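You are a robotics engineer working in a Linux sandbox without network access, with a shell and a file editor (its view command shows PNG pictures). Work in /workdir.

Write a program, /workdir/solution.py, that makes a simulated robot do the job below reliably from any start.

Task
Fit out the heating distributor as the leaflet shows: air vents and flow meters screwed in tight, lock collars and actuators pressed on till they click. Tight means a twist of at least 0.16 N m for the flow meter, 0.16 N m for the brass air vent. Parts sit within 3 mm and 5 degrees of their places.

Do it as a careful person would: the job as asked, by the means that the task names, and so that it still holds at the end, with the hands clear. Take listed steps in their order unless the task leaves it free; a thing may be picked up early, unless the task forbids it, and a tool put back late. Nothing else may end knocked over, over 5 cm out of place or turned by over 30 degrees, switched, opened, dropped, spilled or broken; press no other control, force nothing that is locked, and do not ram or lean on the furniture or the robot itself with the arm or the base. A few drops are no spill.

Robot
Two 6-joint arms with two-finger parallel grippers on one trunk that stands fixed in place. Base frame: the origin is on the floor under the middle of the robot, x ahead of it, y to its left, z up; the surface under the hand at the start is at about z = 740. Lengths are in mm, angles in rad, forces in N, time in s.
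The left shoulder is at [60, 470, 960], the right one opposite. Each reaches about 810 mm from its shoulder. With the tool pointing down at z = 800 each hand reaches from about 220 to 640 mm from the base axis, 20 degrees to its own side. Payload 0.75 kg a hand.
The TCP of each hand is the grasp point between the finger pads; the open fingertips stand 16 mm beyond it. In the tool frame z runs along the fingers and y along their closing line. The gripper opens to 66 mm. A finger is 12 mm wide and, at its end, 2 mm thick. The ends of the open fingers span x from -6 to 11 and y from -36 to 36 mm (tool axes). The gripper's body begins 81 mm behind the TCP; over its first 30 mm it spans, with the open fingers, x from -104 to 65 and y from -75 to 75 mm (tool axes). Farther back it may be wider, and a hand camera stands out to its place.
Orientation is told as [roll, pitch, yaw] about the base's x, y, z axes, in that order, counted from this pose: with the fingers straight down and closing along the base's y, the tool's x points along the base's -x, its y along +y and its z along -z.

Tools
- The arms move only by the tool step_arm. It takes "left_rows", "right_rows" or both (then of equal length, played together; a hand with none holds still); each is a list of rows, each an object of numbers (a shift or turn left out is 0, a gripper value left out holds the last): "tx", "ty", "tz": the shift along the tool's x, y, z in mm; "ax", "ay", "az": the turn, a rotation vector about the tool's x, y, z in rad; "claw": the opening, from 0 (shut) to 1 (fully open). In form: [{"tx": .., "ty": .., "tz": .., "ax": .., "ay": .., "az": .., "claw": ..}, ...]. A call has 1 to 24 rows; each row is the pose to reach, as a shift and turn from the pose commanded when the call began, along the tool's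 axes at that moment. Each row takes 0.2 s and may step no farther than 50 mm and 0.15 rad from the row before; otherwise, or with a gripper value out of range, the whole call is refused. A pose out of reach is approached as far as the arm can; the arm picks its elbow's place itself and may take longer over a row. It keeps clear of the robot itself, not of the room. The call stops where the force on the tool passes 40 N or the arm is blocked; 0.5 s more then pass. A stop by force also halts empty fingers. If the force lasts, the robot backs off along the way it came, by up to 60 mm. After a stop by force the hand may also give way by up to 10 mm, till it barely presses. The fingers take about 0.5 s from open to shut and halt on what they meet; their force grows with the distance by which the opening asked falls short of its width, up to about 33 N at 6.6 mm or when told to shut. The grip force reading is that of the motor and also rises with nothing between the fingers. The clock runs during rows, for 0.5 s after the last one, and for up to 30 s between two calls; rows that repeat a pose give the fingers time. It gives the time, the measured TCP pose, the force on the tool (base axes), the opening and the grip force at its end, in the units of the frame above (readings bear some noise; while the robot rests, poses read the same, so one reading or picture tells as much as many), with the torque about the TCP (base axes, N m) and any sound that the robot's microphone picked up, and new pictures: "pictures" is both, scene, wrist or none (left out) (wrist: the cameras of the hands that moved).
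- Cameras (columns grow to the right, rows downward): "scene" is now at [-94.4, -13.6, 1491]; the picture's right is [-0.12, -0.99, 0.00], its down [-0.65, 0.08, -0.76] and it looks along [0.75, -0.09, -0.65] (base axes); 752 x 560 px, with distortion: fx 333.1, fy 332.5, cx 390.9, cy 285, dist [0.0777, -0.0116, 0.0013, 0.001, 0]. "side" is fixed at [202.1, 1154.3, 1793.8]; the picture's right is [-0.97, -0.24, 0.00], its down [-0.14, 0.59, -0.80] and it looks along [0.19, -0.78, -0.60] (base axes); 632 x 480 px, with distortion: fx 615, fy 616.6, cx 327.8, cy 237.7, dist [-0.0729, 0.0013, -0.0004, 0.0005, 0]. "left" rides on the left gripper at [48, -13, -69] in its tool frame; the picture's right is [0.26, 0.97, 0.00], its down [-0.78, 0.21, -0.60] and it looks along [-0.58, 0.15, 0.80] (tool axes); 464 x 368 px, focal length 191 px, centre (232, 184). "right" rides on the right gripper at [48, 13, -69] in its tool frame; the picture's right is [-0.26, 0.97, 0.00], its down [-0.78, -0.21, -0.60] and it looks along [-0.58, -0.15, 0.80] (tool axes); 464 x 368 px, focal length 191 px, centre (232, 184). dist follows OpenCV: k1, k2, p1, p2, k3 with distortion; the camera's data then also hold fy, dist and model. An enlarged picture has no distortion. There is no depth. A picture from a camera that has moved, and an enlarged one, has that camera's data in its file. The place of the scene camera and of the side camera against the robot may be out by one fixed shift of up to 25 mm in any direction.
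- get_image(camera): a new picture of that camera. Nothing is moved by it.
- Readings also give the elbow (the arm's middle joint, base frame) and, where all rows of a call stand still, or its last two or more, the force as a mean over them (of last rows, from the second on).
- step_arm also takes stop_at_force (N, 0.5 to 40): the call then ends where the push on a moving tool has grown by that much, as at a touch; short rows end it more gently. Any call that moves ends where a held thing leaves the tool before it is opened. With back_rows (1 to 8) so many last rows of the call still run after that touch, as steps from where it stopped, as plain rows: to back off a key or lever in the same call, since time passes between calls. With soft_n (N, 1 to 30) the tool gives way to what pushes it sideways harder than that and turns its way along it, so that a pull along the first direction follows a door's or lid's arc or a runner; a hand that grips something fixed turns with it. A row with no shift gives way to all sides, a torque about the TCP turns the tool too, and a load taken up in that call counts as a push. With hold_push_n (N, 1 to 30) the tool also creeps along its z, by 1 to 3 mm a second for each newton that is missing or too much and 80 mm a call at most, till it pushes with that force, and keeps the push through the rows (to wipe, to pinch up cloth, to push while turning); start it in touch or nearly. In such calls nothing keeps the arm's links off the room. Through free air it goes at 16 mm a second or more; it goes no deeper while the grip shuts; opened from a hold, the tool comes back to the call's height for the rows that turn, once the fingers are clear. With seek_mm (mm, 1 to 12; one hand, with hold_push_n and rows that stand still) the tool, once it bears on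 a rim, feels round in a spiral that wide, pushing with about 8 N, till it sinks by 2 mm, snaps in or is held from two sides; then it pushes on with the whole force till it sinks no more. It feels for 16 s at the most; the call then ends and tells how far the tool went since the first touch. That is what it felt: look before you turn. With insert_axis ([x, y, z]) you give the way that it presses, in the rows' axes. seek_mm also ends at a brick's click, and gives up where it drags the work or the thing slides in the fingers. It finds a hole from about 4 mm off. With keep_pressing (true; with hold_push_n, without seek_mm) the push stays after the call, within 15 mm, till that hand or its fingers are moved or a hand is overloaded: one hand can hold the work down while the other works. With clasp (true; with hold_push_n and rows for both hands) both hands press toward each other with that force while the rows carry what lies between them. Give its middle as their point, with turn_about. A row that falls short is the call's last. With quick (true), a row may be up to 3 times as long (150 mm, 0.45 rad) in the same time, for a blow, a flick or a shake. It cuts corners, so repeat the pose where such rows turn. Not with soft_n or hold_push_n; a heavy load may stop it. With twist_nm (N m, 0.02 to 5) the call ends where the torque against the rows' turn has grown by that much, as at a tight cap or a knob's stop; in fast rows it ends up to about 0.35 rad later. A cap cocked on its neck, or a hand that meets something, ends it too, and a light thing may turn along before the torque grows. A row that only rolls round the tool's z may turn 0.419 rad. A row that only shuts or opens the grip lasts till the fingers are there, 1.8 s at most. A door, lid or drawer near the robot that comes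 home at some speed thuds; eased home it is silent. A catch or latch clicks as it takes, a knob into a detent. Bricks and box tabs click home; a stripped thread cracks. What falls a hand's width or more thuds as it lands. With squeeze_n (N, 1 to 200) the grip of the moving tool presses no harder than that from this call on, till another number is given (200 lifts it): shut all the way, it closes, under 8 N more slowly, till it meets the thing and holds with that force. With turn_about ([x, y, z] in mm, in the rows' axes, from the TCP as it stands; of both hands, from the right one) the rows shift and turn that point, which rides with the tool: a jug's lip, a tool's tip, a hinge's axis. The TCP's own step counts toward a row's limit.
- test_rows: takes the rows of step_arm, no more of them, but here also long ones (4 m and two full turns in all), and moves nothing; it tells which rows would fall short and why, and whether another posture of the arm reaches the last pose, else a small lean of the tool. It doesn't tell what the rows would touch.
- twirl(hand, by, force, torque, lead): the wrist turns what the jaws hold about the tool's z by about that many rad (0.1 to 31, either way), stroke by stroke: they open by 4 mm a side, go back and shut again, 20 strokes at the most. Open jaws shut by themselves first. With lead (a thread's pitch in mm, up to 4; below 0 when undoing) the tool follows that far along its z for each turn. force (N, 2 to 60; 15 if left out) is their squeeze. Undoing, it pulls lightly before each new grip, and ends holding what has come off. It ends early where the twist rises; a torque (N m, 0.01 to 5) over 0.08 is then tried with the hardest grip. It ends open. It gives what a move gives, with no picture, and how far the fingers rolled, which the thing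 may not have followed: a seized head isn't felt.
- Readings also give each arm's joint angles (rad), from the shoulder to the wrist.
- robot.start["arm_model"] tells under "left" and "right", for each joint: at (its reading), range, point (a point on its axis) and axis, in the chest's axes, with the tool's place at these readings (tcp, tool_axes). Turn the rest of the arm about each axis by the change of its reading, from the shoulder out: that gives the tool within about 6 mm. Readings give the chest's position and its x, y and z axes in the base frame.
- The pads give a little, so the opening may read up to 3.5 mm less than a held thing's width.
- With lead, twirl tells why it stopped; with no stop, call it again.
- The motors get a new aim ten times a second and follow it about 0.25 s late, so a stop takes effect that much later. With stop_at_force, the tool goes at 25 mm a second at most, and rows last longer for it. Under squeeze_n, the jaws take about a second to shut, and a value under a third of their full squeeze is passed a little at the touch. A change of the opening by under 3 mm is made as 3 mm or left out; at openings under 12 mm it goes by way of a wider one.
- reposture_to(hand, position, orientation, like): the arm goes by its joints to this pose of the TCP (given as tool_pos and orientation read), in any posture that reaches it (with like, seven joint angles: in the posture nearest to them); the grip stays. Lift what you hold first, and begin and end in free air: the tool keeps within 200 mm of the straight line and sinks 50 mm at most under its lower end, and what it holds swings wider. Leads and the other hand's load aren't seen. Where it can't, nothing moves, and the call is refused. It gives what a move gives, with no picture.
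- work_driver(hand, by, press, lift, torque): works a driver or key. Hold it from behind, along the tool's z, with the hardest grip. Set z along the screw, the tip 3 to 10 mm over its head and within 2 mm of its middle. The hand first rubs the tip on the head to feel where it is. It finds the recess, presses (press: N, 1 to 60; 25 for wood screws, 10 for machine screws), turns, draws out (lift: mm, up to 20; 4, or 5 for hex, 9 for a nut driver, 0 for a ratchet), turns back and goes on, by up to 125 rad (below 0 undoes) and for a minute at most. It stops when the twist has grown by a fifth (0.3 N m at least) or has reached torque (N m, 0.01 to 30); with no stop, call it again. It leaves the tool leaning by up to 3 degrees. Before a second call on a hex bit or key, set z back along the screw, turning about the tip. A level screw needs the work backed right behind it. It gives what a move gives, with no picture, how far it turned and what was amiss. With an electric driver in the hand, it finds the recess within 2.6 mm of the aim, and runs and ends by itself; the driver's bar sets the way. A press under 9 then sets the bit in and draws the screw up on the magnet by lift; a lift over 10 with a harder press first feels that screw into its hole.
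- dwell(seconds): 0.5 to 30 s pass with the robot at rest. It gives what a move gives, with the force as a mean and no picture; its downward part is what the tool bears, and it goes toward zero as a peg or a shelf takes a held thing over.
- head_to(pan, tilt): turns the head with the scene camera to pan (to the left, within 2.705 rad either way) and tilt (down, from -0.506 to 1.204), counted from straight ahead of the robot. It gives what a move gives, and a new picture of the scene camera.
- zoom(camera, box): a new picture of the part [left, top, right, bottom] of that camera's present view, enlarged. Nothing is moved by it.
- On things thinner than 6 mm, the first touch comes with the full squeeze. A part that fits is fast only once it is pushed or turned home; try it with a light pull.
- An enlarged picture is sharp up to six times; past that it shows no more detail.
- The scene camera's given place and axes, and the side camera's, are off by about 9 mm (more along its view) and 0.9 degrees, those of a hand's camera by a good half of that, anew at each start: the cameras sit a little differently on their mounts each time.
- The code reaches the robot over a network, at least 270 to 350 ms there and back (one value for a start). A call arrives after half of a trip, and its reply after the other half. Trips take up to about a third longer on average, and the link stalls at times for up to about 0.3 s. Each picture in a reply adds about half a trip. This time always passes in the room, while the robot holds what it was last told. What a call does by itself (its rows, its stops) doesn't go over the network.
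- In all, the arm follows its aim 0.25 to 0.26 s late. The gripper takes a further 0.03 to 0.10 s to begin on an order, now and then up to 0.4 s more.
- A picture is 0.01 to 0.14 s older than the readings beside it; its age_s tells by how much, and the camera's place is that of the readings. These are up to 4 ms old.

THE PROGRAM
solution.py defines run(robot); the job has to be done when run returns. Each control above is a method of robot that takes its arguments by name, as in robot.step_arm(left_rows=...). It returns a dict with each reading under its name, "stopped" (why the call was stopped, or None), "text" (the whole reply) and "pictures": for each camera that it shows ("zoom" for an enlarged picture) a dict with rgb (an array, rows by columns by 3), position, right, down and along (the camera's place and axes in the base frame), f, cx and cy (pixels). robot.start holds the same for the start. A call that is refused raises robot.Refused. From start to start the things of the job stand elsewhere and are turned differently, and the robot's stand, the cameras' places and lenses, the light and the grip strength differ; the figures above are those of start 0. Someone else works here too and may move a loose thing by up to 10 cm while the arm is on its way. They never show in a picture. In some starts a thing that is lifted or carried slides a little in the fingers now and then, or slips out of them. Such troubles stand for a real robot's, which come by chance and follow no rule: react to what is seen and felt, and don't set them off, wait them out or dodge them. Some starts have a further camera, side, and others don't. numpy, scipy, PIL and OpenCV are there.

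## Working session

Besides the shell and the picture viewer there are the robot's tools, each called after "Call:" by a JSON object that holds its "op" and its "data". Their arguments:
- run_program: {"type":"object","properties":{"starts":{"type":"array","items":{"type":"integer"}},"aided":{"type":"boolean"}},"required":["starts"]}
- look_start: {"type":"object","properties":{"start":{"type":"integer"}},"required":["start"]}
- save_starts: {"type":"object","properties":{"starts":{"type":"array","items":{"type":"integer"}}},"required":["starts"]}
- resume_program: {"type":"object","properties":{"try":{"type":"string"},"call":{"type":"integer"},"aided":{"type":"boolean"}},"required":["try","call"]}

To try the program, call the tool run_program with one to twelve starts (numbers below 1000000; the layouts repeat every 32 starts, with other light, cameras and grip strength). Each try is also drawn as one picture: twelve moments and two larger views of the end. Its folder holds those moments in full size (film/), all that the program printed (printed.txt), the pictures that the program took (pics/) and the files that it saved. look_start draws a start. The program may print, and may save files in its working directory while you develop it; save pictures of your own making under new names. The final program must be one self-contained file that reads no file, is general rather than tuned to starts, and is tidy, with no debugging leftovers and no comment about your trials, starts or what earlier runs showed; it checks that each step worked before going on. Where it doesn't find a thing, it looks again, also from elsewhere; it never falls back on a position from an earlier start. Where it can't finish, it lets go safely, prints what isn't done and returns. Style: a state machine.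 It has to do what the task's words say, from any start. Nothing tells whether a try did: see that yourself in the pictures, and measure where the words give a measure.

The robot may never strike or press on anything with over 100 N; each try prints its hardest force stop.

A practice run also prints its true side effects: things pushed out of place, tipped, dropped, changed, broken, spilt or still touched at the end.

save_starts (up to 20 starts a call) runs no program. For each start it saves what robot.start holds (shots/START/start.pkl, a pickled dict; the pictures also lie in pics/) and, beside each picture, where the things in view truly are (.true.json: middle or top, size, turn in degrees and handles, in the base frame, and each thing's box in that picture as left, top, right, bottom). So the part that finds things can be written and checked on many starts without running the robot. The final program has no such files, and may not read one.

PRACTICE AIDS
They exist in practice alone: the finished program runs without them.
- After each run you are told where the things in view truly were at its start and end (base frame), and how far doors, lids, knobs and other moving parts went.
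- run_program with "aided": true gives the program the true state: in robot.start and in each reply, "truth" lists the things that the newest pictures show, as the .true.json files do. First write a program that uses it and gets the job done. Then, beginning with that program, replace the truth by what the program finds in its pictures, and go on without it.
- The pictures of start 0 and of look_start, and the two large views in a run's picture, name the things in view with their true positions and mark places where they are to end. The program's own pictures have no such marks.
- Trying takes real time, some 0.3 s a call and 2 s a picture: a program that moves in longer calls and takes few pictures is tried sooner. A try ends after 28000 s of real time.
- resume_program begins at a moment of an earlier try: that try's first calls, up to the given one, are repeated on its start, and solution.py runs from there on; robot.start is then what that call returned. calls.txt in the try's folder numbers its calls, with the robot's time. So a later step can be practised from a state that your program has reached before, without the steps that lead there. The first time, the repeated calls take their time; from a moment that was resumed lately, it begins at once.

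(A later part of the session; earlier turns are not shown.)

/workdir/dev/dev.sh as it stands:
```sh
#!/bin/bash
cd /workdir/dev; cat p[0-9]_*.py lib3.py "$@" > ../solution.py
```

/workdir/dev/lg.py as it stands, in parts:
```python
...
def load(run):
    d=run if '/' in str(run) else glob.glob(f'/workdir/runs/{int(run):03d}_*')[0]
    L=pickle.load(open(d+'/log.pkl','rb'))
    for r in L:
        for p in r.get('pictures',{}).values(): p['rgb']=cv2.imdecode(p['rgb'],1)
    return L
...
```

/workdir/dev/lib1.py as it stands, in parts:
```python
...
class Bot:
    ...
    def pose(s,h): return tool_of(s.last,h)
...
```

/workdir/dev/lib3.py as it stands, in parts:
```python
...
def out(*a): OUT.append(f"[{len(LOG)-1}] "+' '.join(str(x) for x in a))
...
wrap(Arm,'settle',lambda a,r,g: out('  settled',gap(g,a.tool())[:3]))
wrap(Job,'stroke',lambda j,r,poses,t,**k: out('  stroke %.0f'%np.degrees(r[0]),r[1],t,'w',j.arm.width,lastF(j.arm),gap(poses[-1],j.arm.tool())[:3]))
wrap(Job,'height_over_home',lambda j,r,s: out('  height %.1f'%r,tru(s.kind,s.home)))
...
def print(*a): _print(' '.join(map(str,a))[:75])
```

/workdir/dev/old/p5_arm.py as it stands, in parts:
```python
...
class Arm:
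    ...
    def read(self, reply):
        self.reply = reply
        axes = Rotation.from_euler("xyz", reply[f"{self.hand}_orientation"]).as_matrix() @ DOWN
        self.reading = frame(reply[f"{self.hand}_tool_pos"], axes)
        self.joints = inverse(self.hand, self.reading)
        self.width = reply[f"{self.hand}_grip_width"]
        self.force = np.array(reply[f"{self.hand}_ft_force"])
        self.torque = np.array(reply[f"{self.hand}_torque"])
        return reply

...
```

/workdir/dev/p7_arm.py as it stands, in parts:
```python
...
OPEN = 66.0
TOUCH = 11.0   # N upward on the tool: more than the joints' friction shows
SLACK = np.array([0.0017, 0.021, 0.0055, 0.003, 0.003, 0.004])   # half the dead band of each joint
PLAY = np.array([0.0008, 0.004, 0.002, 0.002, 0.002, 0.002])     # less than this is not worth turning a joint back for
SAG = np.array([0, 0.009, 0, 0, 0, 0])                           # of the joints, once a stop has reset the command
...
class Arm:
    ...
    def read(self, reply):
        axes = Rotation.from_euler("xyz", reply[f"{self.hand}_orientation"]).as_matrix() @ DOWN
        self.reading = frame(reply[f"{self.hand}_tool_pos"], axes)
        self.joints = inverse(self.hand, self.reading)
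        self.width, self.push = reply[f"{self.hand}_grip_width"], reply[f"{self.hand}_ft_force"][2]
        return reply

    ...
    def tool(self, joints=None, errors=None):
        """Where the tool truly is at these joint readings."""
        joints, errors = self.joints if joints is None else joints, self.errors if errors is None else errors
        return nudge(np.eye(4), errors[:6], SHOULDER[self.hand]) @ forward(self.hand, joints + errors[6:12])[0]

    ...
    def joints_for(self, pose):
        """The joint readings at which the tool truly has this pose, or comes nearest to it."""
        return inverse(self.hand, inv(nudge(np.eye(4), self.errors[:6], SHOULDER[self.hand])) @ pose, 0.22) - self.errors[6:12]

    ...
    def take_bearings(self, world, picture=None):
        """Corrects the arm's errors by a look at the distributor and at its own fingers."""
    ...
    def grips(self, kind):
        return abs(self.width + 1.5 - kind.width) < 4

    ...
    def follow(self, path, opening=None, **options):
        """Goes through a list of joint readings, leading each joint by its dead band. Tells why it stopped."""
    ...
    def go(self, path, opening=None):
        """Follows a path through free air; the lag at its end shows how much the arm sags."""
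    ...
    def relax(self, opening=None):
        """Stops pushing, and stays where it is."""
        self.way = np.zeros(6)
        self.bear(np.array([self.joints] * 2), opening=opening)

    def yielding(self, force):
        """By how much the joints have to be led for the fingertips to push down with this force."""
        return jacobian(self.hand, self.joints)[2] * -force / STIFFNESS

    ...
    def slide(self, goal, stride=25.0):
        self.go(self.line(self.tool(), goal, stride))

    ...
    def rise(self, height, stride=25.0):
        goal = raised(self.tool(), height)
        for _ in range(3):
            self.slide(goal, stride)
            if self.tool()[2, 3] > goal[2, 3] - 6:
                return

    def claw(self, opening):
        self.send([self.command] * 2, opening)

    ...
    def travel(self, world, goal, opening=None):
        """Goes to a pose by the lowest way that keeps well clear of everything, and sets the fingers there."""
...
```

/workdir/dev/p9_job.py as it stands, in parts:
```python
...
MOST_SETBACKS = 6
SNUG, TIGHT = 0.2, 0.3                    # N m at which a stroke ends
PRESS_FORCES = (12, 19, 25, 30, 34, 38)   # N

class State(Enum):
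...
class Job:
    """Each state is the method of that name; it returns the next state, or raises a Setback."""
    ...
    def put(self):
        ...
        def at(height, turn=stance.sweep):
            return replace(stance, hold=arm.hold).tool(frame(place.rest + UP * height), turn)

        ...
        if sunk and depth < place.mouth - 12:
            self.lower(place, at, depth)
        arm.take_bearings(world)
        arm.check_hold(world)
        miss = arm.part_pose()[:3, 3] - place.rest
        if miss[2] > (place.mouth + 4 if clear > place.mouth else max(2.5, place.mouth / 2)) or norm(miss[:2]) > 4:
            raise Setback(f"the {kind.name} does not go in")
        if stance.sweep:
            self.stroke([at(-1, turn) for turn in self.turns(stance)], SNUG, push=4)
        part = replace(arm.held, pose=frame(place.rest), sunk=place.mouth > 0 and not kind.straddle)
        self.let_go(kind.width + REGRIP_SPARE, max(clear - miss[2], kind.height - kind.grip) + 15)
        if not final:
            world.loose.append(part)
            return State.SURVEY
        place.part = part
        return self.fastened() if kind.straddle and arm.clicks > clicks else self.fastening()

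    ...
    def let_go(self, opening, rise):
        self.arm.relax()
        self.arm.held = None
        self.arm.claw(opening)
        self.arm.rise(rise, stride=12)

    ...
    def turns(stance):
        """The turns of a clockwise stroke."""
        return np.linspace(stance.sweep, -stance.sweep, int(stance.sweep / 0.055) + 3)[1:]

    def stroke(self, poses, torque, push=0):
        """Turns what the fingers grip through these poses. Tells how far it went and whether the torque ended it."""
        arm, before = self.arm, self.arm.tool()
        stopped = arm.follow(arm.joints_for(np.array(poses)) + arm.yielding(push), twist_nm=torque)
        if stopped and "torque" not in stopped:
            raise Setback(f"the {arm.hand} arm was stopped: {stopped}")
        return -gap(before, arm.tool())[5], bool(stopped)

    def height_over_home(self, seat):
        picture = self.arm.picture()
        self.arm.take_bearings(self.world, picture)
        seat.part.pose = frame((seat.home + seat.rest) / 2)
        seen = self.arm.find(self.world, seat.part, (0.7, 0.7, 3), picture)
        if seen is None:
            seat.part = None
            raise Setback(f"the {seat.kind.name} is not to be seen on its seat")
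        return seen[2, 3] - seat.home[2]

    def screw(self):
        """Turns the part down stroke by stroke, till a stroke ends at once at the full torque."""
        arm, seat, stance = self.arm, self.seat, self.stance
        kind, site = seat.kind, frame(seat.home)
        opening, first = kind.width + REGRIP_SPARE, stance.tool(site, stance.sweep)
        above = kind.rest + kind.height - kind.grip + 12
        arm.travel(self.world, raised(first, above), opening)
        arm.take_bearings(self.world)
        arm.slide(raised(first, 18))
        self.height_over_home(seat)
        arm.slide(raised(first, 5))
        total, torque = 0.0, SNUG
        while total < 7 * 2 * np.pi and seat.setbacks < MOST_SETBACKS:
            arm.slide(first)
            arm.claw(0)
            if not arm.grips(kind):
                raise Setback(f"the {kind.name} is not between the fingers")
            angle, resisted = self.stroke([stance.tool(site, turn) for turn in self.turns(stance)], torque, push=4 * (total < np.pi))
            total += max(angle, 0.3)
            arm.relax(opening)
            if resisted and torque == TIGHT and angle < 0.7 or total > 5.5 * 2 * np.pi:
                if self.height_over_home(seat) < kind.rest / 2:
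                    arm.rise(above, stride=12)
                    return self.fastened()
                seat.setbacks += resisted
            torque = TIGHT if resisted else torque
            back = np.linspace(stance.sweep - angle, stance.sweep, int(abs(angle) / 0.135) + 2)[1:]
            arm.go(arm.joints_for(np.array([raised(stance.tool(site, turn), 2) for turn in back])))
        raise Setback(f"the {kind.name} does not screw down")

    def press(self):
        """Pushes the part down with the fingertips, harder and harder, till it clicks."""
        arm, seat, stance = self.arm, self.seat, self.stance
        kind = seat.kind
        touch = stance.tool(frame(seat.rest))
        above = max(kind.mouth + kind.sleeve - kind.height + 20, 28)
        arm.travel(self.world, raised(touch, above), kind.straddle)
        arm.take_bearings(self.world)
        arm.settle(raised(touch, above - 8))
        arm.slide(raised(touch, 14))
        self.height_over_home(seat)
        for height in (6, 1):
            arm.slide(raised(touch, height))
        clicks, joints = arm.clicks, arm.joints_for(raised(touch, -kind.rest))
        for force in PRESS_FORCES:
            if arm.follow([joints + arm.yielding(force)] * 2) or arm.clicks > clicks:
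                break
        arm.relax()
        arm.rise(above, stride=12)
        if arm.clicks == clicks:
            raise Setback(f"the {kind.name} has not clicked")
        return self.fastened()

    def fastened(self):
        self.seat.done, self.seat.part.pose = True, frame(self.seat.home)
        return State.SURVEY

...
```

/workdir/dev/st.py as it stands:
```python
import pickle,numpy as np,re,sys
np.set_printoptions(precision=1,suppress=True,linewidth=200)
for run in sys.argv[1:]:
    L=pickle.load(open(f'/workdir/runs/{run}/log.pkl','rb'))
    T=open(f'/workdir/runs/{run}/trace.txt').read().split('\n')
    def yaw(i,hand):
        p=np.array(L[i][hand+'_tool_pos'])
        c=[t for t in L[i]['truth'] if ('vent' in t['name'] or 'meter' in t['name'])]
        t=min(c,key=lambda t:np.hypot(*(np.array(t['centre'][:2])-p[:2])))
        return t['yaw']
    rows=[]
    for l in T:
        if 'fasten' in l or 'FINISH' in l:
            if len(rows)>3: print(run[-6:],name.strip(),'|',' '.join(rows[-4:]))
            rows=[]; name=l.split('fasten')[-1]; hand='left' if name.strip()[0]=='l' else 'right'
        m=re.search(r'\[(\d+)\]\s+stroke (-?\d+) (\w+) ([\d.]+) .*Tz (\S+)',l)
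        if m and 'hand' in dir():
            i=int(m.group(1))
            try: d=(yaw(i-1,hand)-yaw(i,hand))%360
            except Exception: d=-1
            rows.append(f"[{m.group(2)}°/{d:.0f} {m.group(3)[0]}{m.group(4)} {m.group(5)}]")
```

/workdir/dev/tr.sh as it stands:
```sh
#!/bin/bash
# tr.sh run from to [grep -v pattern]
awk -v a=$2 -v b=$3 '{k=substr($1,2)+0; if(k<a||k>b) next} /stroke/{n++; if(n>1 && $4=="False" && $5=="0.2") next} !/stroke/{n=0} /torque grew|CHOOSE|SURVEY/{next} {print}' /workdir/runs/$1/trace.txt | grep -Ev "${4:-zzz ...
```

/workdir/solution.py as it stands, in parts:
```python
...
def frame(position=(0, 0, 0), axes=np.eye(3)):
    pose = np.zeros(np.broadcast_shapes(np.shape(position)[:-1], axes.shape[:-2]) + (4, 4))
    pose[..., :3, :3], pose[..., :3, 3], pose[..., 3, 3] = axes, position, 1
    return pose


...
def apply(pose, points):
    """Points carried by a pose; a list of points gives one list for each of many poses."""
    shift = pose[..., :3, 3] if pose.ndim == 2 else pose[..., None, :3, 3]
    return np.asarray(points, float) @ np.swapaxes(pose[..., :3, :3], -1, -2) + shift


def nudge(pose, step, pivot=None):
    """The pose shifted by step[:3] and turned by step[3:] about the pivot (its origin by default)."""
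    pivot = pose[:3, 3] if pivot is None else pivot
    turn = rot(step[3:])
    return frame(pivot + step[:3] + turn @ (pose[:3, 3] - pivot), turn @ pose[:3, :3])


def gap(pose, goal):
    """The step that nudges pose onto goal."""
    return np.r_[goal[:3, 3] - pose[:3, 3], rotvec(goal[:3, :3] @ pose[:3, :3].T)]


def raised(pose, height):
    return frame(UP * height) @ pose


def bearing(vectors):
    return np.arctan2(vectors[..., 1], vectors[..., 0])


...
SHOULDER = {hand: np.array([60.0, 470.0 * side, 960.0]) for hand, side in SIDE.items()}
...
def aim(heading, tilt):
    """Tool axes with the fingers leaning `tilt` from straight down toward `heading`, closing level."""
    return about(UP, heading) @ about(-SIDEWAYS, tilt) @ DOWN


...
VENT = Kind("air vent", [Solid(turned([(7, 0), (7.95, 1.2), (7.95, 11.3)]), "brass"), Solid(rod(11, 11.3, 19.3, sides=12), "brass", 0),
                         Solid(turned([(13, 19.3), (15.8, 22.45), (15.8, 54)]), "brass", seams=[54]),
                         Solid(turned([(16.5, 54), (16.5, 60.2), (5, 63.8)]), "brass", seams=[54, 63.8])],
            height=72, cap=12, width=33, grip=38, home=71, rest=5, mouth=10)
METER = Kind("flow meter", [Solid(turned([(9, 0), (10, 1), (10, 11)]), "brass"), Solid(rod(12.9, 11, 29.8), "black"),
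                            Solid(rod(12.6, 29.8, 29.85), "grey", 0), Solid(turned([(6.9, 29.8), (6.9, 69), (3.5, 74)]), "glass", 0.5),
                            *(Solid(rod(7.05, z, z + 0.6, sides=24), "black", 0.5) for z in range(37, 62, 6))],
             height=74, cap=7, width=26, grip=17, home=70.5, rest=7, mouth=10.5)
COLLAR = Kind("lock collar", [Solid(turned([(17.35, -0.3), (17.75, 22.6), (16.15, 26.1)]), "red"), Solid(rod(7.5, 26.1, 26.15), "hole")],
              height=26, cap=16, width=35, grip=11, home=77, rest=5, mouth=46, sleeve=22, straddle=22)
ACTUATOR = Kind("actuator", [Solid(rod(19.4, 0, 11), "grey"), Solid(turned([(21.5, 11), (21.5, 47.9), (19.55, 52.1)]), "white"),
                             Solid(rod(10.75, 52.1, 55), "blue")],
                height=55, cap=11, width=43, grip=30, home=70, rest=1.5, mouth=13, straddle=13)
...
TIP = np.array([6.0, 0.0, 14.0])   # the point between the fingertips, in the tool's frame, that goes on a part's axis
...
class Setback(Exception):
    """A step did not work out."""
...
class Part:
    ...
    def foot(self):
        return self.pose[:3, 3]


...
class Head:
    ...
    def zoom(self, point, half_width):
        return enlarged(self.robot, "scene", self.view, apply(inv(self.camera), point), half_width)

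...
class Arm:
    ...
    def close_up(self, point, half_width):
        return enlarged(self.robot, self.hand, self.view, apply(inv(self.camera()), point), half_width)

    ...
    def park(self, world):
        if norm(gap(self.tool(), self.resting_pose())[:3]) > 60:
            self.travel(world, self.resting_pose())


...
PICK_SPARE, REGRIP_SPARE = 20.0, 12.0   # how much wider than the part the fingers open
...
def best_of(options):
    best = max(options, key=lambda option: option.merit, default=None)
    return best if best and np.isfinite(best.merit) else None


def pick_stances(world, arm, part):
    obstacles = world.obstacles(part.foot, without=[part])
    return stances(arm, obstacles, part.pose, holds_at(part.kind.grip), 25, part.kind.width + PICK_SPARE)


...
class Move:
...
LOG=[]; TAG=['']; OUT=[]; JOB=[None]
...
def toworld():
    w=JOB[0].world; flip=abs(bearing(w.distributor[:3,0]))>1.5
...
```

```bash
cd /workdir/dev && python3 - <<'E'
import re
s=open('p9_job.py').read()
s=s.replace('''SNUG, TIGHT = 0.2, 0.3                    # N m at which a stroke ends
''','''TIGHT = 0.16                              # N m
''')
s=s.replace('''            self.stroke([at(-1, turn) for turn in self.turns(stance)], SNUG, push=4)''','''            self.stroke([at(-1, turn) for turn in self.turns(stance)], push=4, guarded=True)''')
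a=s.index('    def stroke(self'); b=s.index('    def height_over_home')
s=s[:a]+'''    def stroke(self, poses, push, guarded):
        """Turns what the fingers grip through these poses. Tells how far it went and whether it was ended early."""
        arm, before = self.arm, self.arm.tool()
        guard = {"twist_nm": TIGHT + 0.04} if guarded else {}
        stopped = arm.follow(arm.joints_for(np.array(poses)) + arm.yielding(push), **guard)
        if stopped and "torque" not in stopped:
            raise Setback(f"the {arm.hand} arm was stopped: {stopped}")
        return -gap(before, arm.tool())[5], bool(stopped)

'''+s[b:]
a=s.index('    def screw(self'); b=s.index('    def press(self')
s=s[:a]+'''    def screw(self):
        """Turns the part down stroke by stroke, till two strokes in a row end tight and it is seen to be home."""
        arm, seat, stance = self.arm, self.seat, self.stance
        kind, site = seat.kind, frame(seat.home)
        opening, first = kind.width + REGRIP_SPARE, stance.tool(site, stance.sweep)
        above = kind.rest + kind.height - kind.grip + 12
        arm.travel(self.world, raised(first, above), opening)
        arm.take_bearings(self.world)
        arm.slide(raised(first, 18))
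        self.height_over_home(seat)
        arm.slide(raised(first, 5))
        total, running, tight, guarded = 0.0, [WRIST_FRICTION], 0, True
        while total < 7 * 2 * np.pi:
            arm.slide(first)
            arm.claw(0)
            if not arm.grips(kind):
                raise Setback(f"the {kind.name} is not between the fingers")
            angle, early = self.stroke([stance.tool(site, turn) for turn in self.turns(stance)], 4 * (total < np.pi), guarded)
            total += max(angle, 0.3)
            tight = 0 if early or arm.twist - np.median(running) < TIGHT else tight + 1
            guarded = guarded and not (early or tight)
            running += [arm.twist] * guarded
            arm.relax(opening)
            if tight == 2:
                if self.height_over_home(seat) > kind.rest / 2:
                    raise Setback(f"the {kind.name} is stuck on its thread")
                arm.rise(above, stride=12)
                return self.fastened()
            back = np.linspace(stance.sweep - angle, stance.sweep, int(abs(angle) / 0.135) + 2)[1:]
            arm.go(arm.joints_for(np.array([raised(stance.tool(site, turn), 2) for turn in back])))
        raise Setback(f"the {kind.name} does not get tight")

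'''+s[b:]
open('p9_job.py','w').write(s)
s=open('p7_arm.py').read()
s=s.replace('''        self.width, self.push = reply[f"{self.hand}_grip_width"], reply[f"{self.hand}_ft_force"][2]
''','''        self.width = reply[f"{self.hand}_grip_width"]
        self.push, self.twist = reply[f"{self.hand}_ft_force"][2], reply[f"{self.hand}_torque"][2]
''')
s=s.replace('''TOUCH = 11.0   # N upward on the tool: more than the joints' friction shows
''','''TOUCH = 11.0            # N upward on the tool: more than the joints' friction shows
WRIST_FRICTION = 0.12   # N m that a free turn about the upright shows
''')
open('p7_arm.py','w').write(s)
s=open('lib3.py').read()
s=s.replace('''lambda j,r,poses,t,**k: out('  stroke %.0f'%np.degrees(r[0]),r[1],t,''','''lambda j,r,poses,push,guarded: out('  stroke %.0f'%np.degrees(r[0]),r[1],0.2 if guarded else 0.3,''')
open('lib3.py','w').write(s)
E
./dev.sh; python3 -c "import ast;ast.parse(open('/workdir/solution.py').read())"
```

```text
(no output)
```

Call:
{"op": "run_program", "data": {"starts": [6,7,8,9,10,12], "aided": true}}

```text
start 6: the program ran to its end; ended at 2184 s after 1047 calls; force stops 0; side effects: none; picture: runs/019_start6/film.png
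truly, at the start (base frame, mm): brass air vent middle [473.0, 266.0, 787.0], turned -110.0 degrees; brass air vent middle [448.0, 201.0, 787.0], turned -110.0 degrees; flow meter middle [418.0, 314.0, 788.0], turned -110.0 degrees; flow meter middle [397.0, 257.0, 788.0], turned -110.0 degrees; flow meter middle [376.0, 201.0, 788.0], turned -110.0 degrees; red lock collar middle [480.0, -249.0, 753.0], turned -90.0 degrees; red lock collar middle [423.0, -280.0, 753.0], turned -70.0 degrees; red lock collar middle [369.0, -367.0, 753.0], turned -84.0 degrees; white valve actuator middle [606.0, -222.0, 767.0], turned -124.0 degrees; white valve actuator middle [540.0, -318.0, 767.0], turned -77.0 degrees; white valve actuator middle [566.0, -428.0, 767.0], turned -109.0 degrees; drilled wooden block middle [429.0, 245.0, 751.0], turned -110.0 degrees
truly, at the end (base frame, mm): brass air vent middle [600.0, -132.0, 847.0], turned -56.0 degrees; brass air vent middle [500.0, -132.0, 847.0], turned -36.0 degrees; flow meter middle [500.0, 45.0, 848.0], turned -147.0 degrees; flow meter middle [500.0, -10.0, 848.0], turned -141.0 degrees; flow meter middle [500.0, -65.0, 848.0], turned -155.0 degrees; red lock collar middle [500.0, -10.0, 830.0], turned -18.0 degrees; red lock collar middle [500.0, -65.0, 830.0], turned -105.0 degrees; red lock collar middle [500.0, 45.0, 830.0], turned -114.0 degrees; white valve actuator middle [600.0, 45.0, 838.0], turned -13.0 degrees; white valve actuator middle [600.0, -65.0, 838.0], turned -57.0 degrees; white valve actuator middle [600.0, -10.0, 838.0], turned -104.0 degrees
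All parts are fitted.

start 7: the program ran to its end; ended at 2286 s after 1087 calls; force stops 2, the hardest at 40 N; side effects: none; picture: runs/019_start7/film.png
truly, at the start (base frame, mm): brass air vent middle [483.0, 251.0, 787.0], turned -78.0 degrees; brass air vent middle [498.0, 182.0, 787.0], turned -78.0 degrees; flow meter middle [411.0, 260.0, 788.0], turned -78.0 degrees; flow meter middle [424.0, 202.0, 788.0], turned -78.0 degrees; flow meter middle [437.0, 143.0, 788.0], turned -78.0 degrees; red lock collar middle [429.0, -193.0, 753.0], turned -77.0 degrees; red lock collar middle [481.0, -315.0, 753.0], turned -119.0 degrees; red lock collar middle [461.0, -378.0, 753.0], turned -120.0 degrees; white valve actuator middle [566.0, -274.0, 767.0], turned -109.0 degrees; white valve actuator middle [669.0, -223.0, 767.0], turned -122.0 degrees; white valve actuator middle [639.0, -379.0, 767.0], turned -69.0 degrees; drilled wooden block middle [458.0, 209.0, 751.0], turned -78.0 degrees
truly, at the end (base frame, mm): brass air vent middle [500.0, -132.0, 847.0], turned -91.0 degrees; brass air vent middle [600.0, -132.0, 847.0], turned -57.0 degrees; flow meter middle [500.0, -10.0, 848.0], turned -12.0 degrees; flow meter middle [500.0, 45.0, 848.0], turned -7.0 degrees; flow meter middle [500.0, -65.0, 848.0], turned -113.0 degrees; red lock collar middle [500.0, -65.0, 830.0], turned -37.0 degrees; red lock collar middle [500.0, -10.0, 830.0], turned -51.0 degrees; red lock collar middle [500.0, 45.0, 830.0], turned 11.0 degrees; white valve actuator middle [600.0, -65.0, 838.0], turned 0.0 degrees; white valve actuator middle [600.0, 45.0, 838.0], turned -72.0 degrees; white valve actuator middle [600.0, -10.0, 838.0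], turned 1.0 degrees
SCREW: the left arm was stopped: stopped in row 11 (left hand): the force o
SCREW: the left arm was stopped: stopped in row 3 (left hand): the force on
All parts are fitted.

start 8: the program ran to its end; ended at 2055 s after 1044 calls; force stops 0; side effects: none; picture: runs/019_start8/film.png
truly, at the start (base frame, mm): brass air vent middle [565.0, 276.0, 787.0], turned -78.0 degrees; brass air vent middle [579.0, 208.0, 787.0], turned -78.0 degrees; flow meter middle [493.0, 287.0, 788.0], turned -78.0 degrees; flow meter middle [506.0, 228.0, 788.0], turned -78.0 degrees; flow meter middle [518.0, 169.0, 788.0], turned -78.0 degrees; red lock collar middle [428.0, -144.0, 753.0], turned -98.0 degrees; red lock collar middle [532.0, -286.0, 753.0], turned -127.0 degrees; red lock collar middle [431.0, -388.0, 753.0], turned -90.0 degrees; white valve actuator middle [605.0, -249.0, 767.0], turned -85.0 degrees; white valve actuator middle [635.0, -347.0, 767.0], turned -78.0 degrees; white valve actuator middle [548.0, -415.0, 767.0], turned -99.0 degrees
truly, at the end (base frame, mm): brass air vent middle [500.0, -132.0, 847.0], turned -83.0 degrees; brass air vent middle [600.0, -132.0, 847.0], turned -37.0 degrees; flow meter middle [500.0, 45.0, 848.0], turned -27.0 degrees; flow meter middle [500.0, -65.0, 848.0], turned -113.0 degrees; flow meter middle [500.0, -10.0, 848.0], turned -34.0 degrees; red lock collar middle [500.0, -10.0, 830.0], turned -44.0 degrees; red lock collar middle [500.0, -65.0, 830.0], turned -136.0 degrees; red lock collar middle [500.0, 45.0, 830.0], turned -85.0 degrees; white valve actuator middle [600.0, 45.0, 838.0], turned 20.0 degrees; white valve actuator middle [600.0, -10.0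, 838.0], turned -2.0 degrees; white valve actuator middle [600.0, -65.0, 838.0], turned -68.0 degrees
PICK: the left arm was stopped: stopped in row 2 (left hand): the held thin
All parts are fitted.

start 9: the program ran to its end; ended at 2091 s after 1058 calls; force stops 0; side effects: none; picture: runs/019_start9/film.png
truly, at the start (base frame, mm): brass air vent middle [665.0, 314.0, 787.0], turned -73.0 degrees; brass air vent middle [685.0, 247.0, 787.0], turned -73.0 degrees; flow meter middle [592.0, 318.0, 788.0], turned -73.0 degrees; flow meter middle [610.0, 261.0, 788.0], turned -73.0 degrees; flow meter middle [627.0, 203.0, 788.0], turned -73.0 degrees; red lock collar middle [426.0, -242.0, 753.0], turned -108.0 degrees; red lock collar middle [488.0, -338.0, 753.0], turned -102.0 degrees; red lock collar middle [424.0, -341.0, 753.0], turned -78.0 degrees; white valve actuator middle [588.0, -261.0, 767.0], turned -125.0 degrees; white valve actuator middle [606.0, -338.0, 767.0], turned -65.0 degrees; white valve actuator middle [551.0, -463.0, 767.0], turned -82.0 degrees
truly, at the end (base frame, mm): brass air vent middle [600.0, -132.0, 847.0], turned -69.0 degrees; brass air vent middle [500.0, -132.0, 847.0], turned -52.0 degrees; flow meter middle [500.0, -10.0, 848.0], turned -45.0 degrees; flow meter middle [500.0, 45.0, 848.0], turned -44.0 degrees; flow meter middle [500.0, -65.0, 848.0], turned -113.0 degrees; red lock collar middle [500.0, -10.0, 830.0], turned -37.0 degrees; red lock collar middle [500.0, -65.0, 830.0], turned -27.0 degrees; red lock collar middle [500.0, 45.0, 830.0], turned 30.0 degrees; white valve actuator middle [600.0, 45.0, 838.0], turned -105.0 degrees; white valve actuator middle [600.0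, -10.0, 838.0], turned 15.0 degrees; white valve actuator middle [600.0, -65.0, 838.0], turned 38.0 degrees
PICK: the lock collar is not where it was seen
All parts are fitted.

start 10: the program ran to its end; ended at 2208 s after 1116 calls; force stops 0; side effects: none; picture: runs/019_start10/film.png
truly, at the start (base frame, mm): brass air vent middle [604.0, 278.0, 787.0], turned -113.0 degrees; brass air vent middle [576.0, 213.0, 787.0], turned -113.0 degrees; flow meter middle [551.0, 327.0, 788.0], turned -113.0 degrees; flow meter middle [528.0, 272.0, 788.0], turned -113.0 degrees; flow meter middle [504.0, 217.0, 788.0], turned -113.0 degrees; red lock collar middle [569.0, -177.0, 753.0], turned -67.0 degrees; red lock collar middle [525.0, -336.0, 753.0], turned -89.0 degrees; red lock collar middle [344.0, -318.0, 753.0], turned -129.0 degrees; white valve actuator middle [457.0, -177.0, 767.0], turned -125.0 degrees; white valve actuator middle [600.0, -336.0, 767.0], turned -64.0 degrees; white valve actuator middle [667.0, -405.0, 767.0], turned -81.0 degrees; drilled wooden block middle [559.0, 259.0, 751.0], turned -113.0 degrees; leaflet middle [800.0, -89.0, 873.0], turned -90.0 degrees
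truly, at the end (base frame, mm): brass air vent middle [600.0, -132.0, 847.0], turned -105.0 degrees; brass air vent middle [500.0, -132.0, 847.0], turned -100.0 degrees; flow meter middle [500.0, -65.0, 848.0], turned -86.0 degrees; flow meter middle [500.0, -10.0, 848.0], turned -64.0 degrees; flow meter middle [500.0, 45.0, 848.0], turned -55.0 degrees; red lock collar middle [500.0, 45.0, 830.0], turned -75.0 degrees; red lock collar middle [500.0, -65.0, 830.0], turned -25.0 degrees; red lock collar middle [500.0, -10.0, 830.0], turned -47.0 degrees; white valve actuator middle [600.0, -65.0, 838.0], turned -39.0 degrees; white valve actuator middle [600.0, -10.0, 838.0], turned 6.0 degrees; white valve actuator middle [600.0, 45.0, 838.0], turned -18.0 degrees
All parts are fitted.

start 12: the program ran to its end; ended at 2065 s after 1068 calls; force stops 0; side effects: none; picture: runs/019_start12/film.png
truly, at the start (base frame, mm): brass air vent middle [541.0, 294.0, 787.0], turned -86.0 degrees; brass air vent middle [546.0, 224.0, 787.0], turned -86.0 degrees; flow meter middle [471.0, 314.0, 788.0], turned -86.0 degrees; flow meter middle [476.0, 254.0, 788.0], turned -86.0 degrees; flow meter middle [481.0, 194.0, 788.0], turned -86.0 degrees; red lock collar middle [385.0, -143.0, 753.0], turned -117.0 degrees; red lock collar middle [438.0, -241.0, 753.0], turned -96.0 degrees; red lock collar middle [358.0, -295.0, 753.0], turned -66.0 degrees; white valve actuator middle [551.0, -220.0, 767.0], turned -96.0 degrees; white valve actuator middle [579.0, -293.0, 767.0], turned -112.0 degrees; white valve actuator middle [549.0, -383.0, 767.0], turned -105.0 degrees; drilled wooden block middle [510.0, 257.0, 751.0], turned -86.0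 degrees
truly, at the end (base frame, mm): brass air vent middle [500.0, -132.0, 847.0], turned -111.0 degrees; brass air vent middle [600.0, -132.0, 847.0], turned -62.0 degrees; flow meter middle [500.0, 45.0, 848.0], turned -24.0 degrees; flow meter middle [500.0, -10.0, 848.0], turned -26.0 degrees; flow meter middle [500.0, -65.0, 848.0], turned -128.0 degrees; red lock collar middle [500.0, -65.0, 830.0], turned -164.0 degrees; red lock collar middle [500.0, -10.0, 830.0], turned -121.0 degrees; red lock collar middle [500.0, 45.0, 830.0], turned -96.0 degrees; white valve actuator middle [600.0, -10.0, 838.0], turned -104.0 degrees; white valve actuator middle [600.0, 45.0, 838.0], turned -10.0 degrees; white valve actuator middle [600.0, -65.0, 838.0], turned -76.0 degrees
All parts are fitted.
```

```bash
cd /workdir/dev; python3 st.py 019_start{6,7,8,9,10,12} | sed 's/\[[^[]*\]$//' | cut -c1-140; for s in 6 7 8 9 10 12; do grep -E "SETBACK" /workdir/runs/019_start$s/trace.txt | sed "s/^/$s /" | cut -c1-120; done; grep -h "  move" /workdir/runs/019_start{6,9}/trace.txt | cut -c1-120
```

```text
start6 r t0.50 h35±50 m8.6 | [15°/16 T0.2 -0.28] [97°/13 F0.3 0.44] [98°/0 F0.3 0.56] 
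start6 r t0.50 h45±50 m8.6 | [24°/24 T0.2 -0.39] [99°/7 F0.3 0.35] [98°/0 F0.3 0.39] 
start6 l t0.80 h-55±35 m6.4 | [31°/31 T0.2 -0.2] [69°/12 F0.3 0.48] [69°/0 F0.3 0.43] 
start6 l t0.70 h-50±50 m7.9 | [100°/100 F0.2 0.27] [99°/66 F0.2 0.46] [99°/0 F0.3 0.5] 
start6 l t0.50 h-60±50 m8.4 | [100°/100 F0.2 0.12] [100°/100 F0.2 0.11] [99°/32 F0.2 0.4] 
start7 r t0.70 h30±50 m8.2 | [20°/20 T0.2 -0.41] [98°/5 F0.3 0.7] [98°/0 F0.3 0.64] 
start7 r t0.50 h35±50 m8.6 | [18°/19 T0.2 -0.35] [98°/6 F0.3 0.64] [98°/0 F0.3 0.63] 
start7 l t0.80 h-50±35 m6.8 | [69°/70 F0.2 0.1] [70°/70 F0.2 0.23] [70°/71 F0.2 0.14] 
start7 l t0.80 h-50±35 m6.8 | [70°/69 F0.2 0.08] [69°/69 F0.2 0.14] [69°/69 F0.2 0.13] 
start7 l t0.80 h-50±35 m6.8 | [18°/19 T0.2 -0.32] [68°/7 F0.3 0.6] [68°/0 F0.3 0.54] 
start7 l t0.70 h-50±50 m8.2 | [72°/70 T0.2 -0.31] [99°/0 F0.3 0.58] [97°/1 F0.3 0.51] 
start7 l t0.60 h-55±50 m8.4 | [99°/99 F0.2 0.14] [21°/21 T0.2 -0.29] [98°/14 F0.3 0.45] 
start8 r t0.50 h30±50 m8.6 | [39°/29 T0.2 -0.35] [97°/1 F0.3 0.51] [99°/0 F0.3 0.48] 
start8 r t0.50 h40±50 m8.6 | [42°/37 T0.2 -0.3] [99°/0 F0.3 0.54] [99°/0 F0.3 0.51] 
start8 l t0.80 h-50±35 m6.7 | [70°/69 F0.3 0.15] [69°/69 F0.3 0.4] [69°/0 F0.3 0.63] 
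start8 l t0.70 h-50±50 m8.2 | [100°/100 F0.2 0.18] [99°/64 F0.2 0.49] [99°/0 F0.3 0.48] 
start8 l t0.60 h-55±50 m8.4 | [100°/100 F0.2 0.14] [19°/18 T0.2 -0.35] [99°/10 F0.3 0.45] 
start9 r t0.50 h30±50 m8.7 | [13°/14 T0.2 -0.32] [98°/4 F0.3 0.44] [98°/0 F0.3 0.31] 
start9 r t0.50 h35±50 m8.6 | [27°/26 T0.2 -0.36] [98°/9 F0.3 0.55] [99°/0 F0.3 0.61] 
start9 l t0.70 h-50±35 m6.5 | [31°/30 T0.2 -0.26] [69°/13 F0.3 0.56] [68°/0 F0.3 0.58] 
start9 l t0.70 h-50±50 m7.9 | [41°/40 T0.2 -0.26] [99°/14 F0.3 0.54] [99°/0 F0.3 0.45] 
start9 l t0.50 h-60±50 m8.6 | [100°/100 F0.2 0.21] [14°/14 T0.2 -0.29] [99°/9 F0.3 0.53] 
tart10 r t0.60 h30±50 m8.4 | [23°/22 T0.2 -0.4] [99°/7 F0.3 0.49] [99°/0 F0.3 0.39] 
tart10 r t0.50 h35±50 m8.6 | [26°/26 T0.2 -0.4] [98°/9 F0.3 0.51] [98°/0 F0.3 0.53] 
tart10 l t0.70 h-55±25 m6.3 | [14°/14 T0.2 -0.29] [49°/13 F0.3 0.57] [49°/0 F0.3 0.59] 
tart10 l t0.50 h-55±35 m7.7 | [14°/14 T0.2 -0.33] [68°/8 F0.3 0.44] [69°/0 F0.3 0.44] 
tart10 l t0.50 h-65±50 m8.6 | [100°/99 F0.2 0.16] [22°/23 T0.2 -0.24] [99°/17 F0.3 0.61] 
tart12 r t0.50 h35±50 m8.7 | [31°/31 T0.2 -0.3] [99°/14 F0.3 0.4] [99°/0 F0.3 0.41] 
tart12 r t0.50 h40±50 m8.6 | [4°/4 T0.2 -0.24] [98°/16 F0.3 0.38] [99°/0 F0.3 0.39] 
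tart12 l t0.70 h-50±35 m6.9 | [19°/19 T0.2 -0.39] [70°/9 F0.3 0.47] [69°/0 F0.3 0.42] 
tart12 l t0.50 h-50±35 m7.7 | [19°/18 T0.2 -0.39] [68°/3 F0.3 0.51] [68°/1 F0.3 0.55] 
tart12 l t0.50 h-60±50 m8.6 | [99°/100 F0.2 0.12] [29°/29 T0.2 -0.27] [98°/11 F0.3 0.57] 
7 [421]   SETBACK the left arm was stopped: stopped in row 11 (left hand): the force on the tool passed its limit at 40 
7 [469]   SETBACK the left arm was stopped: stopped in row 3 (left hand): the force on the tool passed its limit at 40 N
8 [50]   SETBACK the left arm was stopped: stopped in row 2 (left hand): the held thing left the tool; the commanded pos
9 [783]   SETBACK the lock collar is not where it was seen
[40]   move air vent [463.1 267.6 751. ] l t0.50 h-65±0 m8.5 -> [490.8  -8.3 811. ] 6.6
[72]   move air vent [490.8  -8.3 811. ] r t0.50 h50±0 m9.0 -> [ 591.3 -129.6  816. ] 8.7
[194]   move air vent [438.9 202.  751. ] l t0.50 h-75±0 m8.5 -> [490.8  -8.3 811. ] 6.6
[225]   move air vent [490.8  -8.3 811. ] r t0.50 h50±0 m9.0 -> [ 491.3 -130.   816. ] 8.7
[346]   move flow meter [366.3 202.  751. ] l t0.70 h20±0 m7.5 -> [491.  -63.3 817.5] 6.6
[496]   move flow meter [387.  257.3 751. ] l t0.50 h15±0 m8.4 -> [490.8  -8.3 817.5] 7.8
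[612]   move flow meter [407.5 313.7 751. ] l t0.50 h25±0 m8.4 -> [490.6  46.7 817.5] 8.5
[727]   move lock collar [ 414.8 -278.1  740. ] r t0.50 h85±0 m8.4 -> [491.  -63.3 822. ] 8.5
[771]   move lock collar [ 471.6 -247.2  740. ] r t0.50 h-20±0 m8.5 -> [490.8  -8.3 822. ] 8.5
[822]   move lock collar [ 361.1 -364.9  740. ] r t0.50 h80±0 m8.3 -> [490.6  46.7 822. ] 7.9
[873]   move actuator [ 596.9 -219.1  740. ] r t0.50 h50±0 m8.8 -> [ 300. -100.  740.] 6.6
[905]   move actuator [300.5 -96.8 740. ] l t0.60 h-90±0 m8.5 -> [590.6  47.1 811.5] 8.6
[952]   move actuator [ 557.9 -425.   740. ] r t0.70 h45±0 m8.0 -> [590.8  -7.9 811.5] 8.1
[999]   move actuator [ 531.  -314.8  740. ] r t0.60 h60±0 m8.3 -> [591.  -62.9 811.5] 6.9
[39]   move air vent [673.3 310.6 751. ] l t0.50 h-20±0 m8.9 -> [511.5  40.4 811. ] 6.7
[70]   move air vent [511.5  40.4 811. ] r t0.50 h50±0 m9.0 -> [ 613.5 -135.1  816. ] 8.7
[192]   move air vent [694.  243.7 751. ] l t0.50 h-30±0 m8.9 -> [511.5  40.4 811. ] 6.7
[224]   move air vent [511.5  40.4 811. ] r t0.50 h50±0 m9.0 -> [ 513.5 -136.3  816. ] 8.7
[345]   move flow meter [636.5 199.5 751. ] l t0.70 h15±0 m7.7 -> [512.7 -69.6 817.5] 6.6
[497]   move flow meter [600.8 312.5 751. ] l t0.50 h-45±0 m8.7 -> [512.1 -14.6 817.5] 7.9
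[616]   move flow meter [619.6 257.4 751. ] l t0.50 h-40±0 m8.8 -> [511.5  40.4 817.5] 8.6
[735]   move lock collar [ 503.9 -341.5  740. ] r t0.50 h-30±0 m8.5 -> [512.7 -69.6 822. ] 8.5
[779]   move lock collar [ 440.6 -247.   740. ] r t0.50 h-15±0 m8.4 -> [512.1 -14.6 822. ] 8.5
[791]   move lock collar [ 376.1 -206.4  740. ] r t0.50 h-10±0 m8.4 -> [512.1 -14.6 822. ] 8.5
[837]   move lock collar [ 439.6 -345.2  740. ] r t0.60 h-40±0 m8.1 -> [511.5  40.4 822. ] 8.2
[889]   move actuator [ 601.9 -264.   740. ] r t0.50 h-5±0 m8.7 -> [ 300. -100.  740.] 6.5
[921]   move actuator [ 299.5 -100.4  740. ] l t0.60 h-40±0 m8.5 -> [611.5  41.5 811.5] 8.5
[966]   move actuator [ 620.7 -340.   740. ] r t0.70 h-25±0 m8.1 -> [612.1 -13.5 811.5] 8.1
[1013]   move actuator [ 567.2 -465.1  740. ] r t0.60 h-40±0 m8.3 -> [612.7 -68.5 811.5] 6.6
```

```bash
cd /workdir/dev && ./tr.sh 019_start8 38 75 | head -30; python3 - <<'E'
import pickle,numpy as np
L=pickle.load(open('/workdir/runs/019_start8/log.pkl','rb'))
for i in range(47,54):
    r=L[i]; print(i,r['name'],r.get('time'),r.get('left_tool_pos'),r.get('left_grip_width'),r.get('heard'),len(r['args'].get('left_rows',[])),[ (t['centre'],t['tilt']) for t in r.get('truth') or [] if 'vent' in t['name'] and t['centre'][2]<830])
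print(L[50]['truth'][0])
E
./tr.sh 019_start7 410 424 | tail -8; ./tr.sh 019_start7 455 472
```

```text
[39] loose met[489 291] met[502 232] ven[576 212] ven[561 280] met[514 173] col[ 427 -383] col[ 424 -140] col[ 527 -281] act[ 600 -244] act[ 630 -342]
[39] move air vent [575.6 211.7 751. ] l t0.50 h-45±0 m8.8 -> [495.8 49. 811. ] 6.5
[39] PICK t=96 cpu=47
[42] find 0.36 n56 [0. 0.1 0.5] TRUE d[-0.8 0.4 0. ] tilt 0
[45] find 0.59 n74 [0. 0.5 1.3] TRUE d[-0.9 0.3 -0.5] tilt 0
[48] closed 31.6 F[-2.1 0.8 4.3] Tz -0.04
[50] >> stopped in row 2 (left hand): the held thing left the tool
[50] SETBACK the left arm was stopped: stopped in row 2 (left hand): the held thing left the tool
[50] RECOVER t=131 cpu=47
[57] loose ven[576 212] met[489 291] met[502 232] ven[561 280] met[514 173] col[ 427 -383] col[ 424 -140] col[ 527 -281] act[ 600 -244] act[ 630 -342]
[57] move air vent [575.6 211.7 751. ] l t0.50 h-45±0 m8.8 -> [495.8 49. 811. ] 6.5
[57] PICK t=142 cpu=56
[60] find 0.36 n56 [0.5 2.3 0.6] TRUE d[0.1 2.3 0. ] tilt 0
[63] find 0.59 n74 [-0.1 0.5 0.8] TRUE d[-0.4 -0. -0.6] tilt 0
[66] closed 31.6 F[-1.9 0.5 5.1] Tz -0.01
[69] hold 0.48 w 31.6 tip [ 0.2 0.1 38.3] tilt [-0.4 -0. ] TRUE d[-0.1 0.7 -0.6] tilt 0
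[69] PUT t=167 cpu=57
[72] bearings True 0.41 n686 [0.7 0.1 0.9]
[73] hold 0.43 w 31.6 tip [ 0.3 0.1 38.3] tilt [-0.1 -0.2] TRUE d[ 0.8 -0.6 0.2] tilt 1
[74] settled [-0.3 -0.4 1.9]
[75] bearings True 0.43 n693 [-0.2 -0.1 -1.2]
47 step_arm 125.9 [576.0, 207.5, 802.7] 53.0 None 1 [([565.0, 276.0, 787.0], 0), ([579.0, 208.0, 787.0], 0)]
48 step_arm 127.3 [576.0, 207.6, 802.4] 31.6 None 2 [([565.0, 276.0, 787.0], 0), ([579.0, 208.0, 787.0], 0)]
49 step_arm 128.7 [575.3, 209.1, 818.6] 31.6 None 3 [([565.0, 276.0, 787.0], 0), ([578.0, 209.0, 803.0], 1)]
50 step_arm 130.7 [577.4, 211.3, 867.6] 0.0 None 2 [([565.0, 276.0, 787.0], 0), ([580.0, 210.0, 787.0], 0)]
51 step_arm 131.9 [576.8, 211.0, 867.5] 0.0 None 2 [([565.0, 276.0, 787.0], 0), ([580.0, 210.0, 787.0], 0)]
52 step_arm 133.3 [576.9, 210.7, 867.7] 45.2 None 2 [([565.0, 276.0, 787.0], 0), ([580.0, 210.0, 787.0], 0)]
53 step_arm 135.4 [576.2, 210.7, 927.8] 45.2 None 6 [([565.0, 276.0, 787.0], 0), ([580.0, 210.0, 787.0], 0)]
{'name': 'brass air vent', 'centre': [565.0, 276.0, 787.0], 'size': [33.0, 33.0, 72.0], 'yaw': -78.0, 'tilt': 0, 'foot_top_z': [751.0, 823.0]}
[411] stroke 70 False 0.2 w 24.5 F[-15.3 12.8 5.3] Tz 0.14 [ 0.5 1.5 -0.1]
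[421] >> stopped in row 11 (left hand): the force on the tool passed its limit at 40 N (the readings are from after the 
[421] SETBACK the left arm was stopped: stopped in row 11 (left hand): the force on the tool passed its limit at 40 N (the readings are from after the
[421] RECOVER t=928 cpu=99
[459] stroke 69 False 0.2 w 24.5 F[-19.1 16.2 0.8] Tz 0.13 [ 0.8 1.7 -3.5]
[469] >> stopped in row 3 (left hand): the force on the tool passed its limit at 40 N (the readings are from after the 
[469] SETBACK the left arm was stopped: stopped in row 3 (left hand): the force on the tool passed its limit at 40 N (the readings are from after the 
[469] RECOVER t=1034 cpu=105
```

```bash
cd /workdir/dev && python3 - <<'E'
s=open('p9_job.py').read()
s=s.replace('''        stopped = arm.follow(arm.joints_for(np.array(poses)) + arm.yielding(push), **guard)
        if stopped and "torque" not in stopped:
            raise Setback(f"the {arm.hand} arm was stopped: {stopped}")
''','''        stopped = arm.follow(arm.joints_for(np.array(poses)) + arm.yielding(push), **guard)
''')
s=s.replace('''        total, running, tight, guarded = 0.0, [WRIST_FRICTION], 0, True
        while total < 7 * 2 * np.pi:''','''        total, running, tight, guarded = 0.0, [WRIST_FRICTION], 0, True
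        while total < 7 * 2 * np.pi:''')
s=s.replace("total += max(angle, 0.3)\n","total += max(angle, 2.0 * early)\n")
open('p9_job.py','w').write(s)
E
cat > exp1.py <<'E'

# ---- drop experiment
RNG=[None]; DONE=[0]; KNOWN=[]
def truth_parts(w):
    T=toworld(); res=[]
    tr=[r for r in LOG if r.get('truth')][-1]['truth']
    return tr
def x_choose(self):
    if RNG[0] is None:
        RNG[0]=np.random.default_rng(int(abs(self.world.distributor[0,3])*1000)); KNOWN.extend(self.world.loose)
    rng=RNG[0]; w=self.world
    w.loose=list(KNOWN)
    order=[VENT,METER,ACTUATOR,COLLAR,METER,VENT,ACTUATOR,COLLAR]
    if DONE[0]>=len(order): return State.END
    kind=order[DONE[0]]; DONE[0]+=1
    self.seat=[s for s in w.seats if s.kind is kind][0]
    opts=[Move(p,st,self.seat,st.merit+rng.uniform(0,1)) for p in w.loose if p.kind is kind for a in self.arms for st in pick_stances(w,a,p)]
    self.move=best_of(opts)
    if not self.move: return State.CHOOSE
    self.arm=self.move.stance.arm; KNOWN.remove(self.move.part)
    return State.PICK
def x_put(self):
    arm,rng=self.arm,RNG[0]; T=arm.tool(); k=arm.held.kind; foot=self.move.part.foot.copy()
    ang=rng.uniform(0.1,0.4)*rng.choice([-1,1]) if not k.straddle else rng.uniform(0.7,1.0)+0.25*(k is COLLAR)
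    goal=nudge(raised(T,-rng.uniform(22,35)),np.r_[rng.normal(0,5,2),0,T[:3,1]*ang],apply(T,TIP))
    arm.slide(goal); arm.held=None; arm.claw(66); arm.rise(70)
    out('DROP',k.name,foot,ang)
    h=bearing(foot-SHOULDER[arm.hand])
    arm.travel(self.world,frame((*foot[:2],900),aim(h,0.0)))
    self.robot.get_image(camera=arm.hand); LOG[-1]['drop']=(k.name,foot,arm.hand,toworld())
    arm.close_up(foot,160); LOG[-1]['drop']=(k.name,foot,arm.hand,toworld())
    arm.park(self.world)
    self.head.zoom(foot,200); LOG[-1]['drop']=(k.name,foot,'scene',toworld()); LOG[-1]['cam']=self.head.camera; LOG[-1]['snap']=snapshot2(self)
    for side in (1,-1): self.head.zoom((550,side*275,770),340)
    out([(t['name'][-6:],t['centre'],t['tilt'],t['yaw']) for t in LOG[-3]['truth'] if t['tilt']>3])
    return State.CHOOSE
def snapshot2(j):
    w=j.world; P=lambda p: p and (p.kind.name,p.pose.copy(),p.sunk)
    return dict(dist=w.distributor,leaflet=w.leaflet,block=w.block,loose=[P(p) for p in w.loose])
Job.choose=x_choose; Job.put=x_put
Job.recover=lambda self:(self.let_go(66,60),State.CHOOSE)[1]
E
./dev.sh exp1.py; python3 -c "import ast;ast.parse(open('/workdir/solution.py').read())"
```

```text
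(no output)
```

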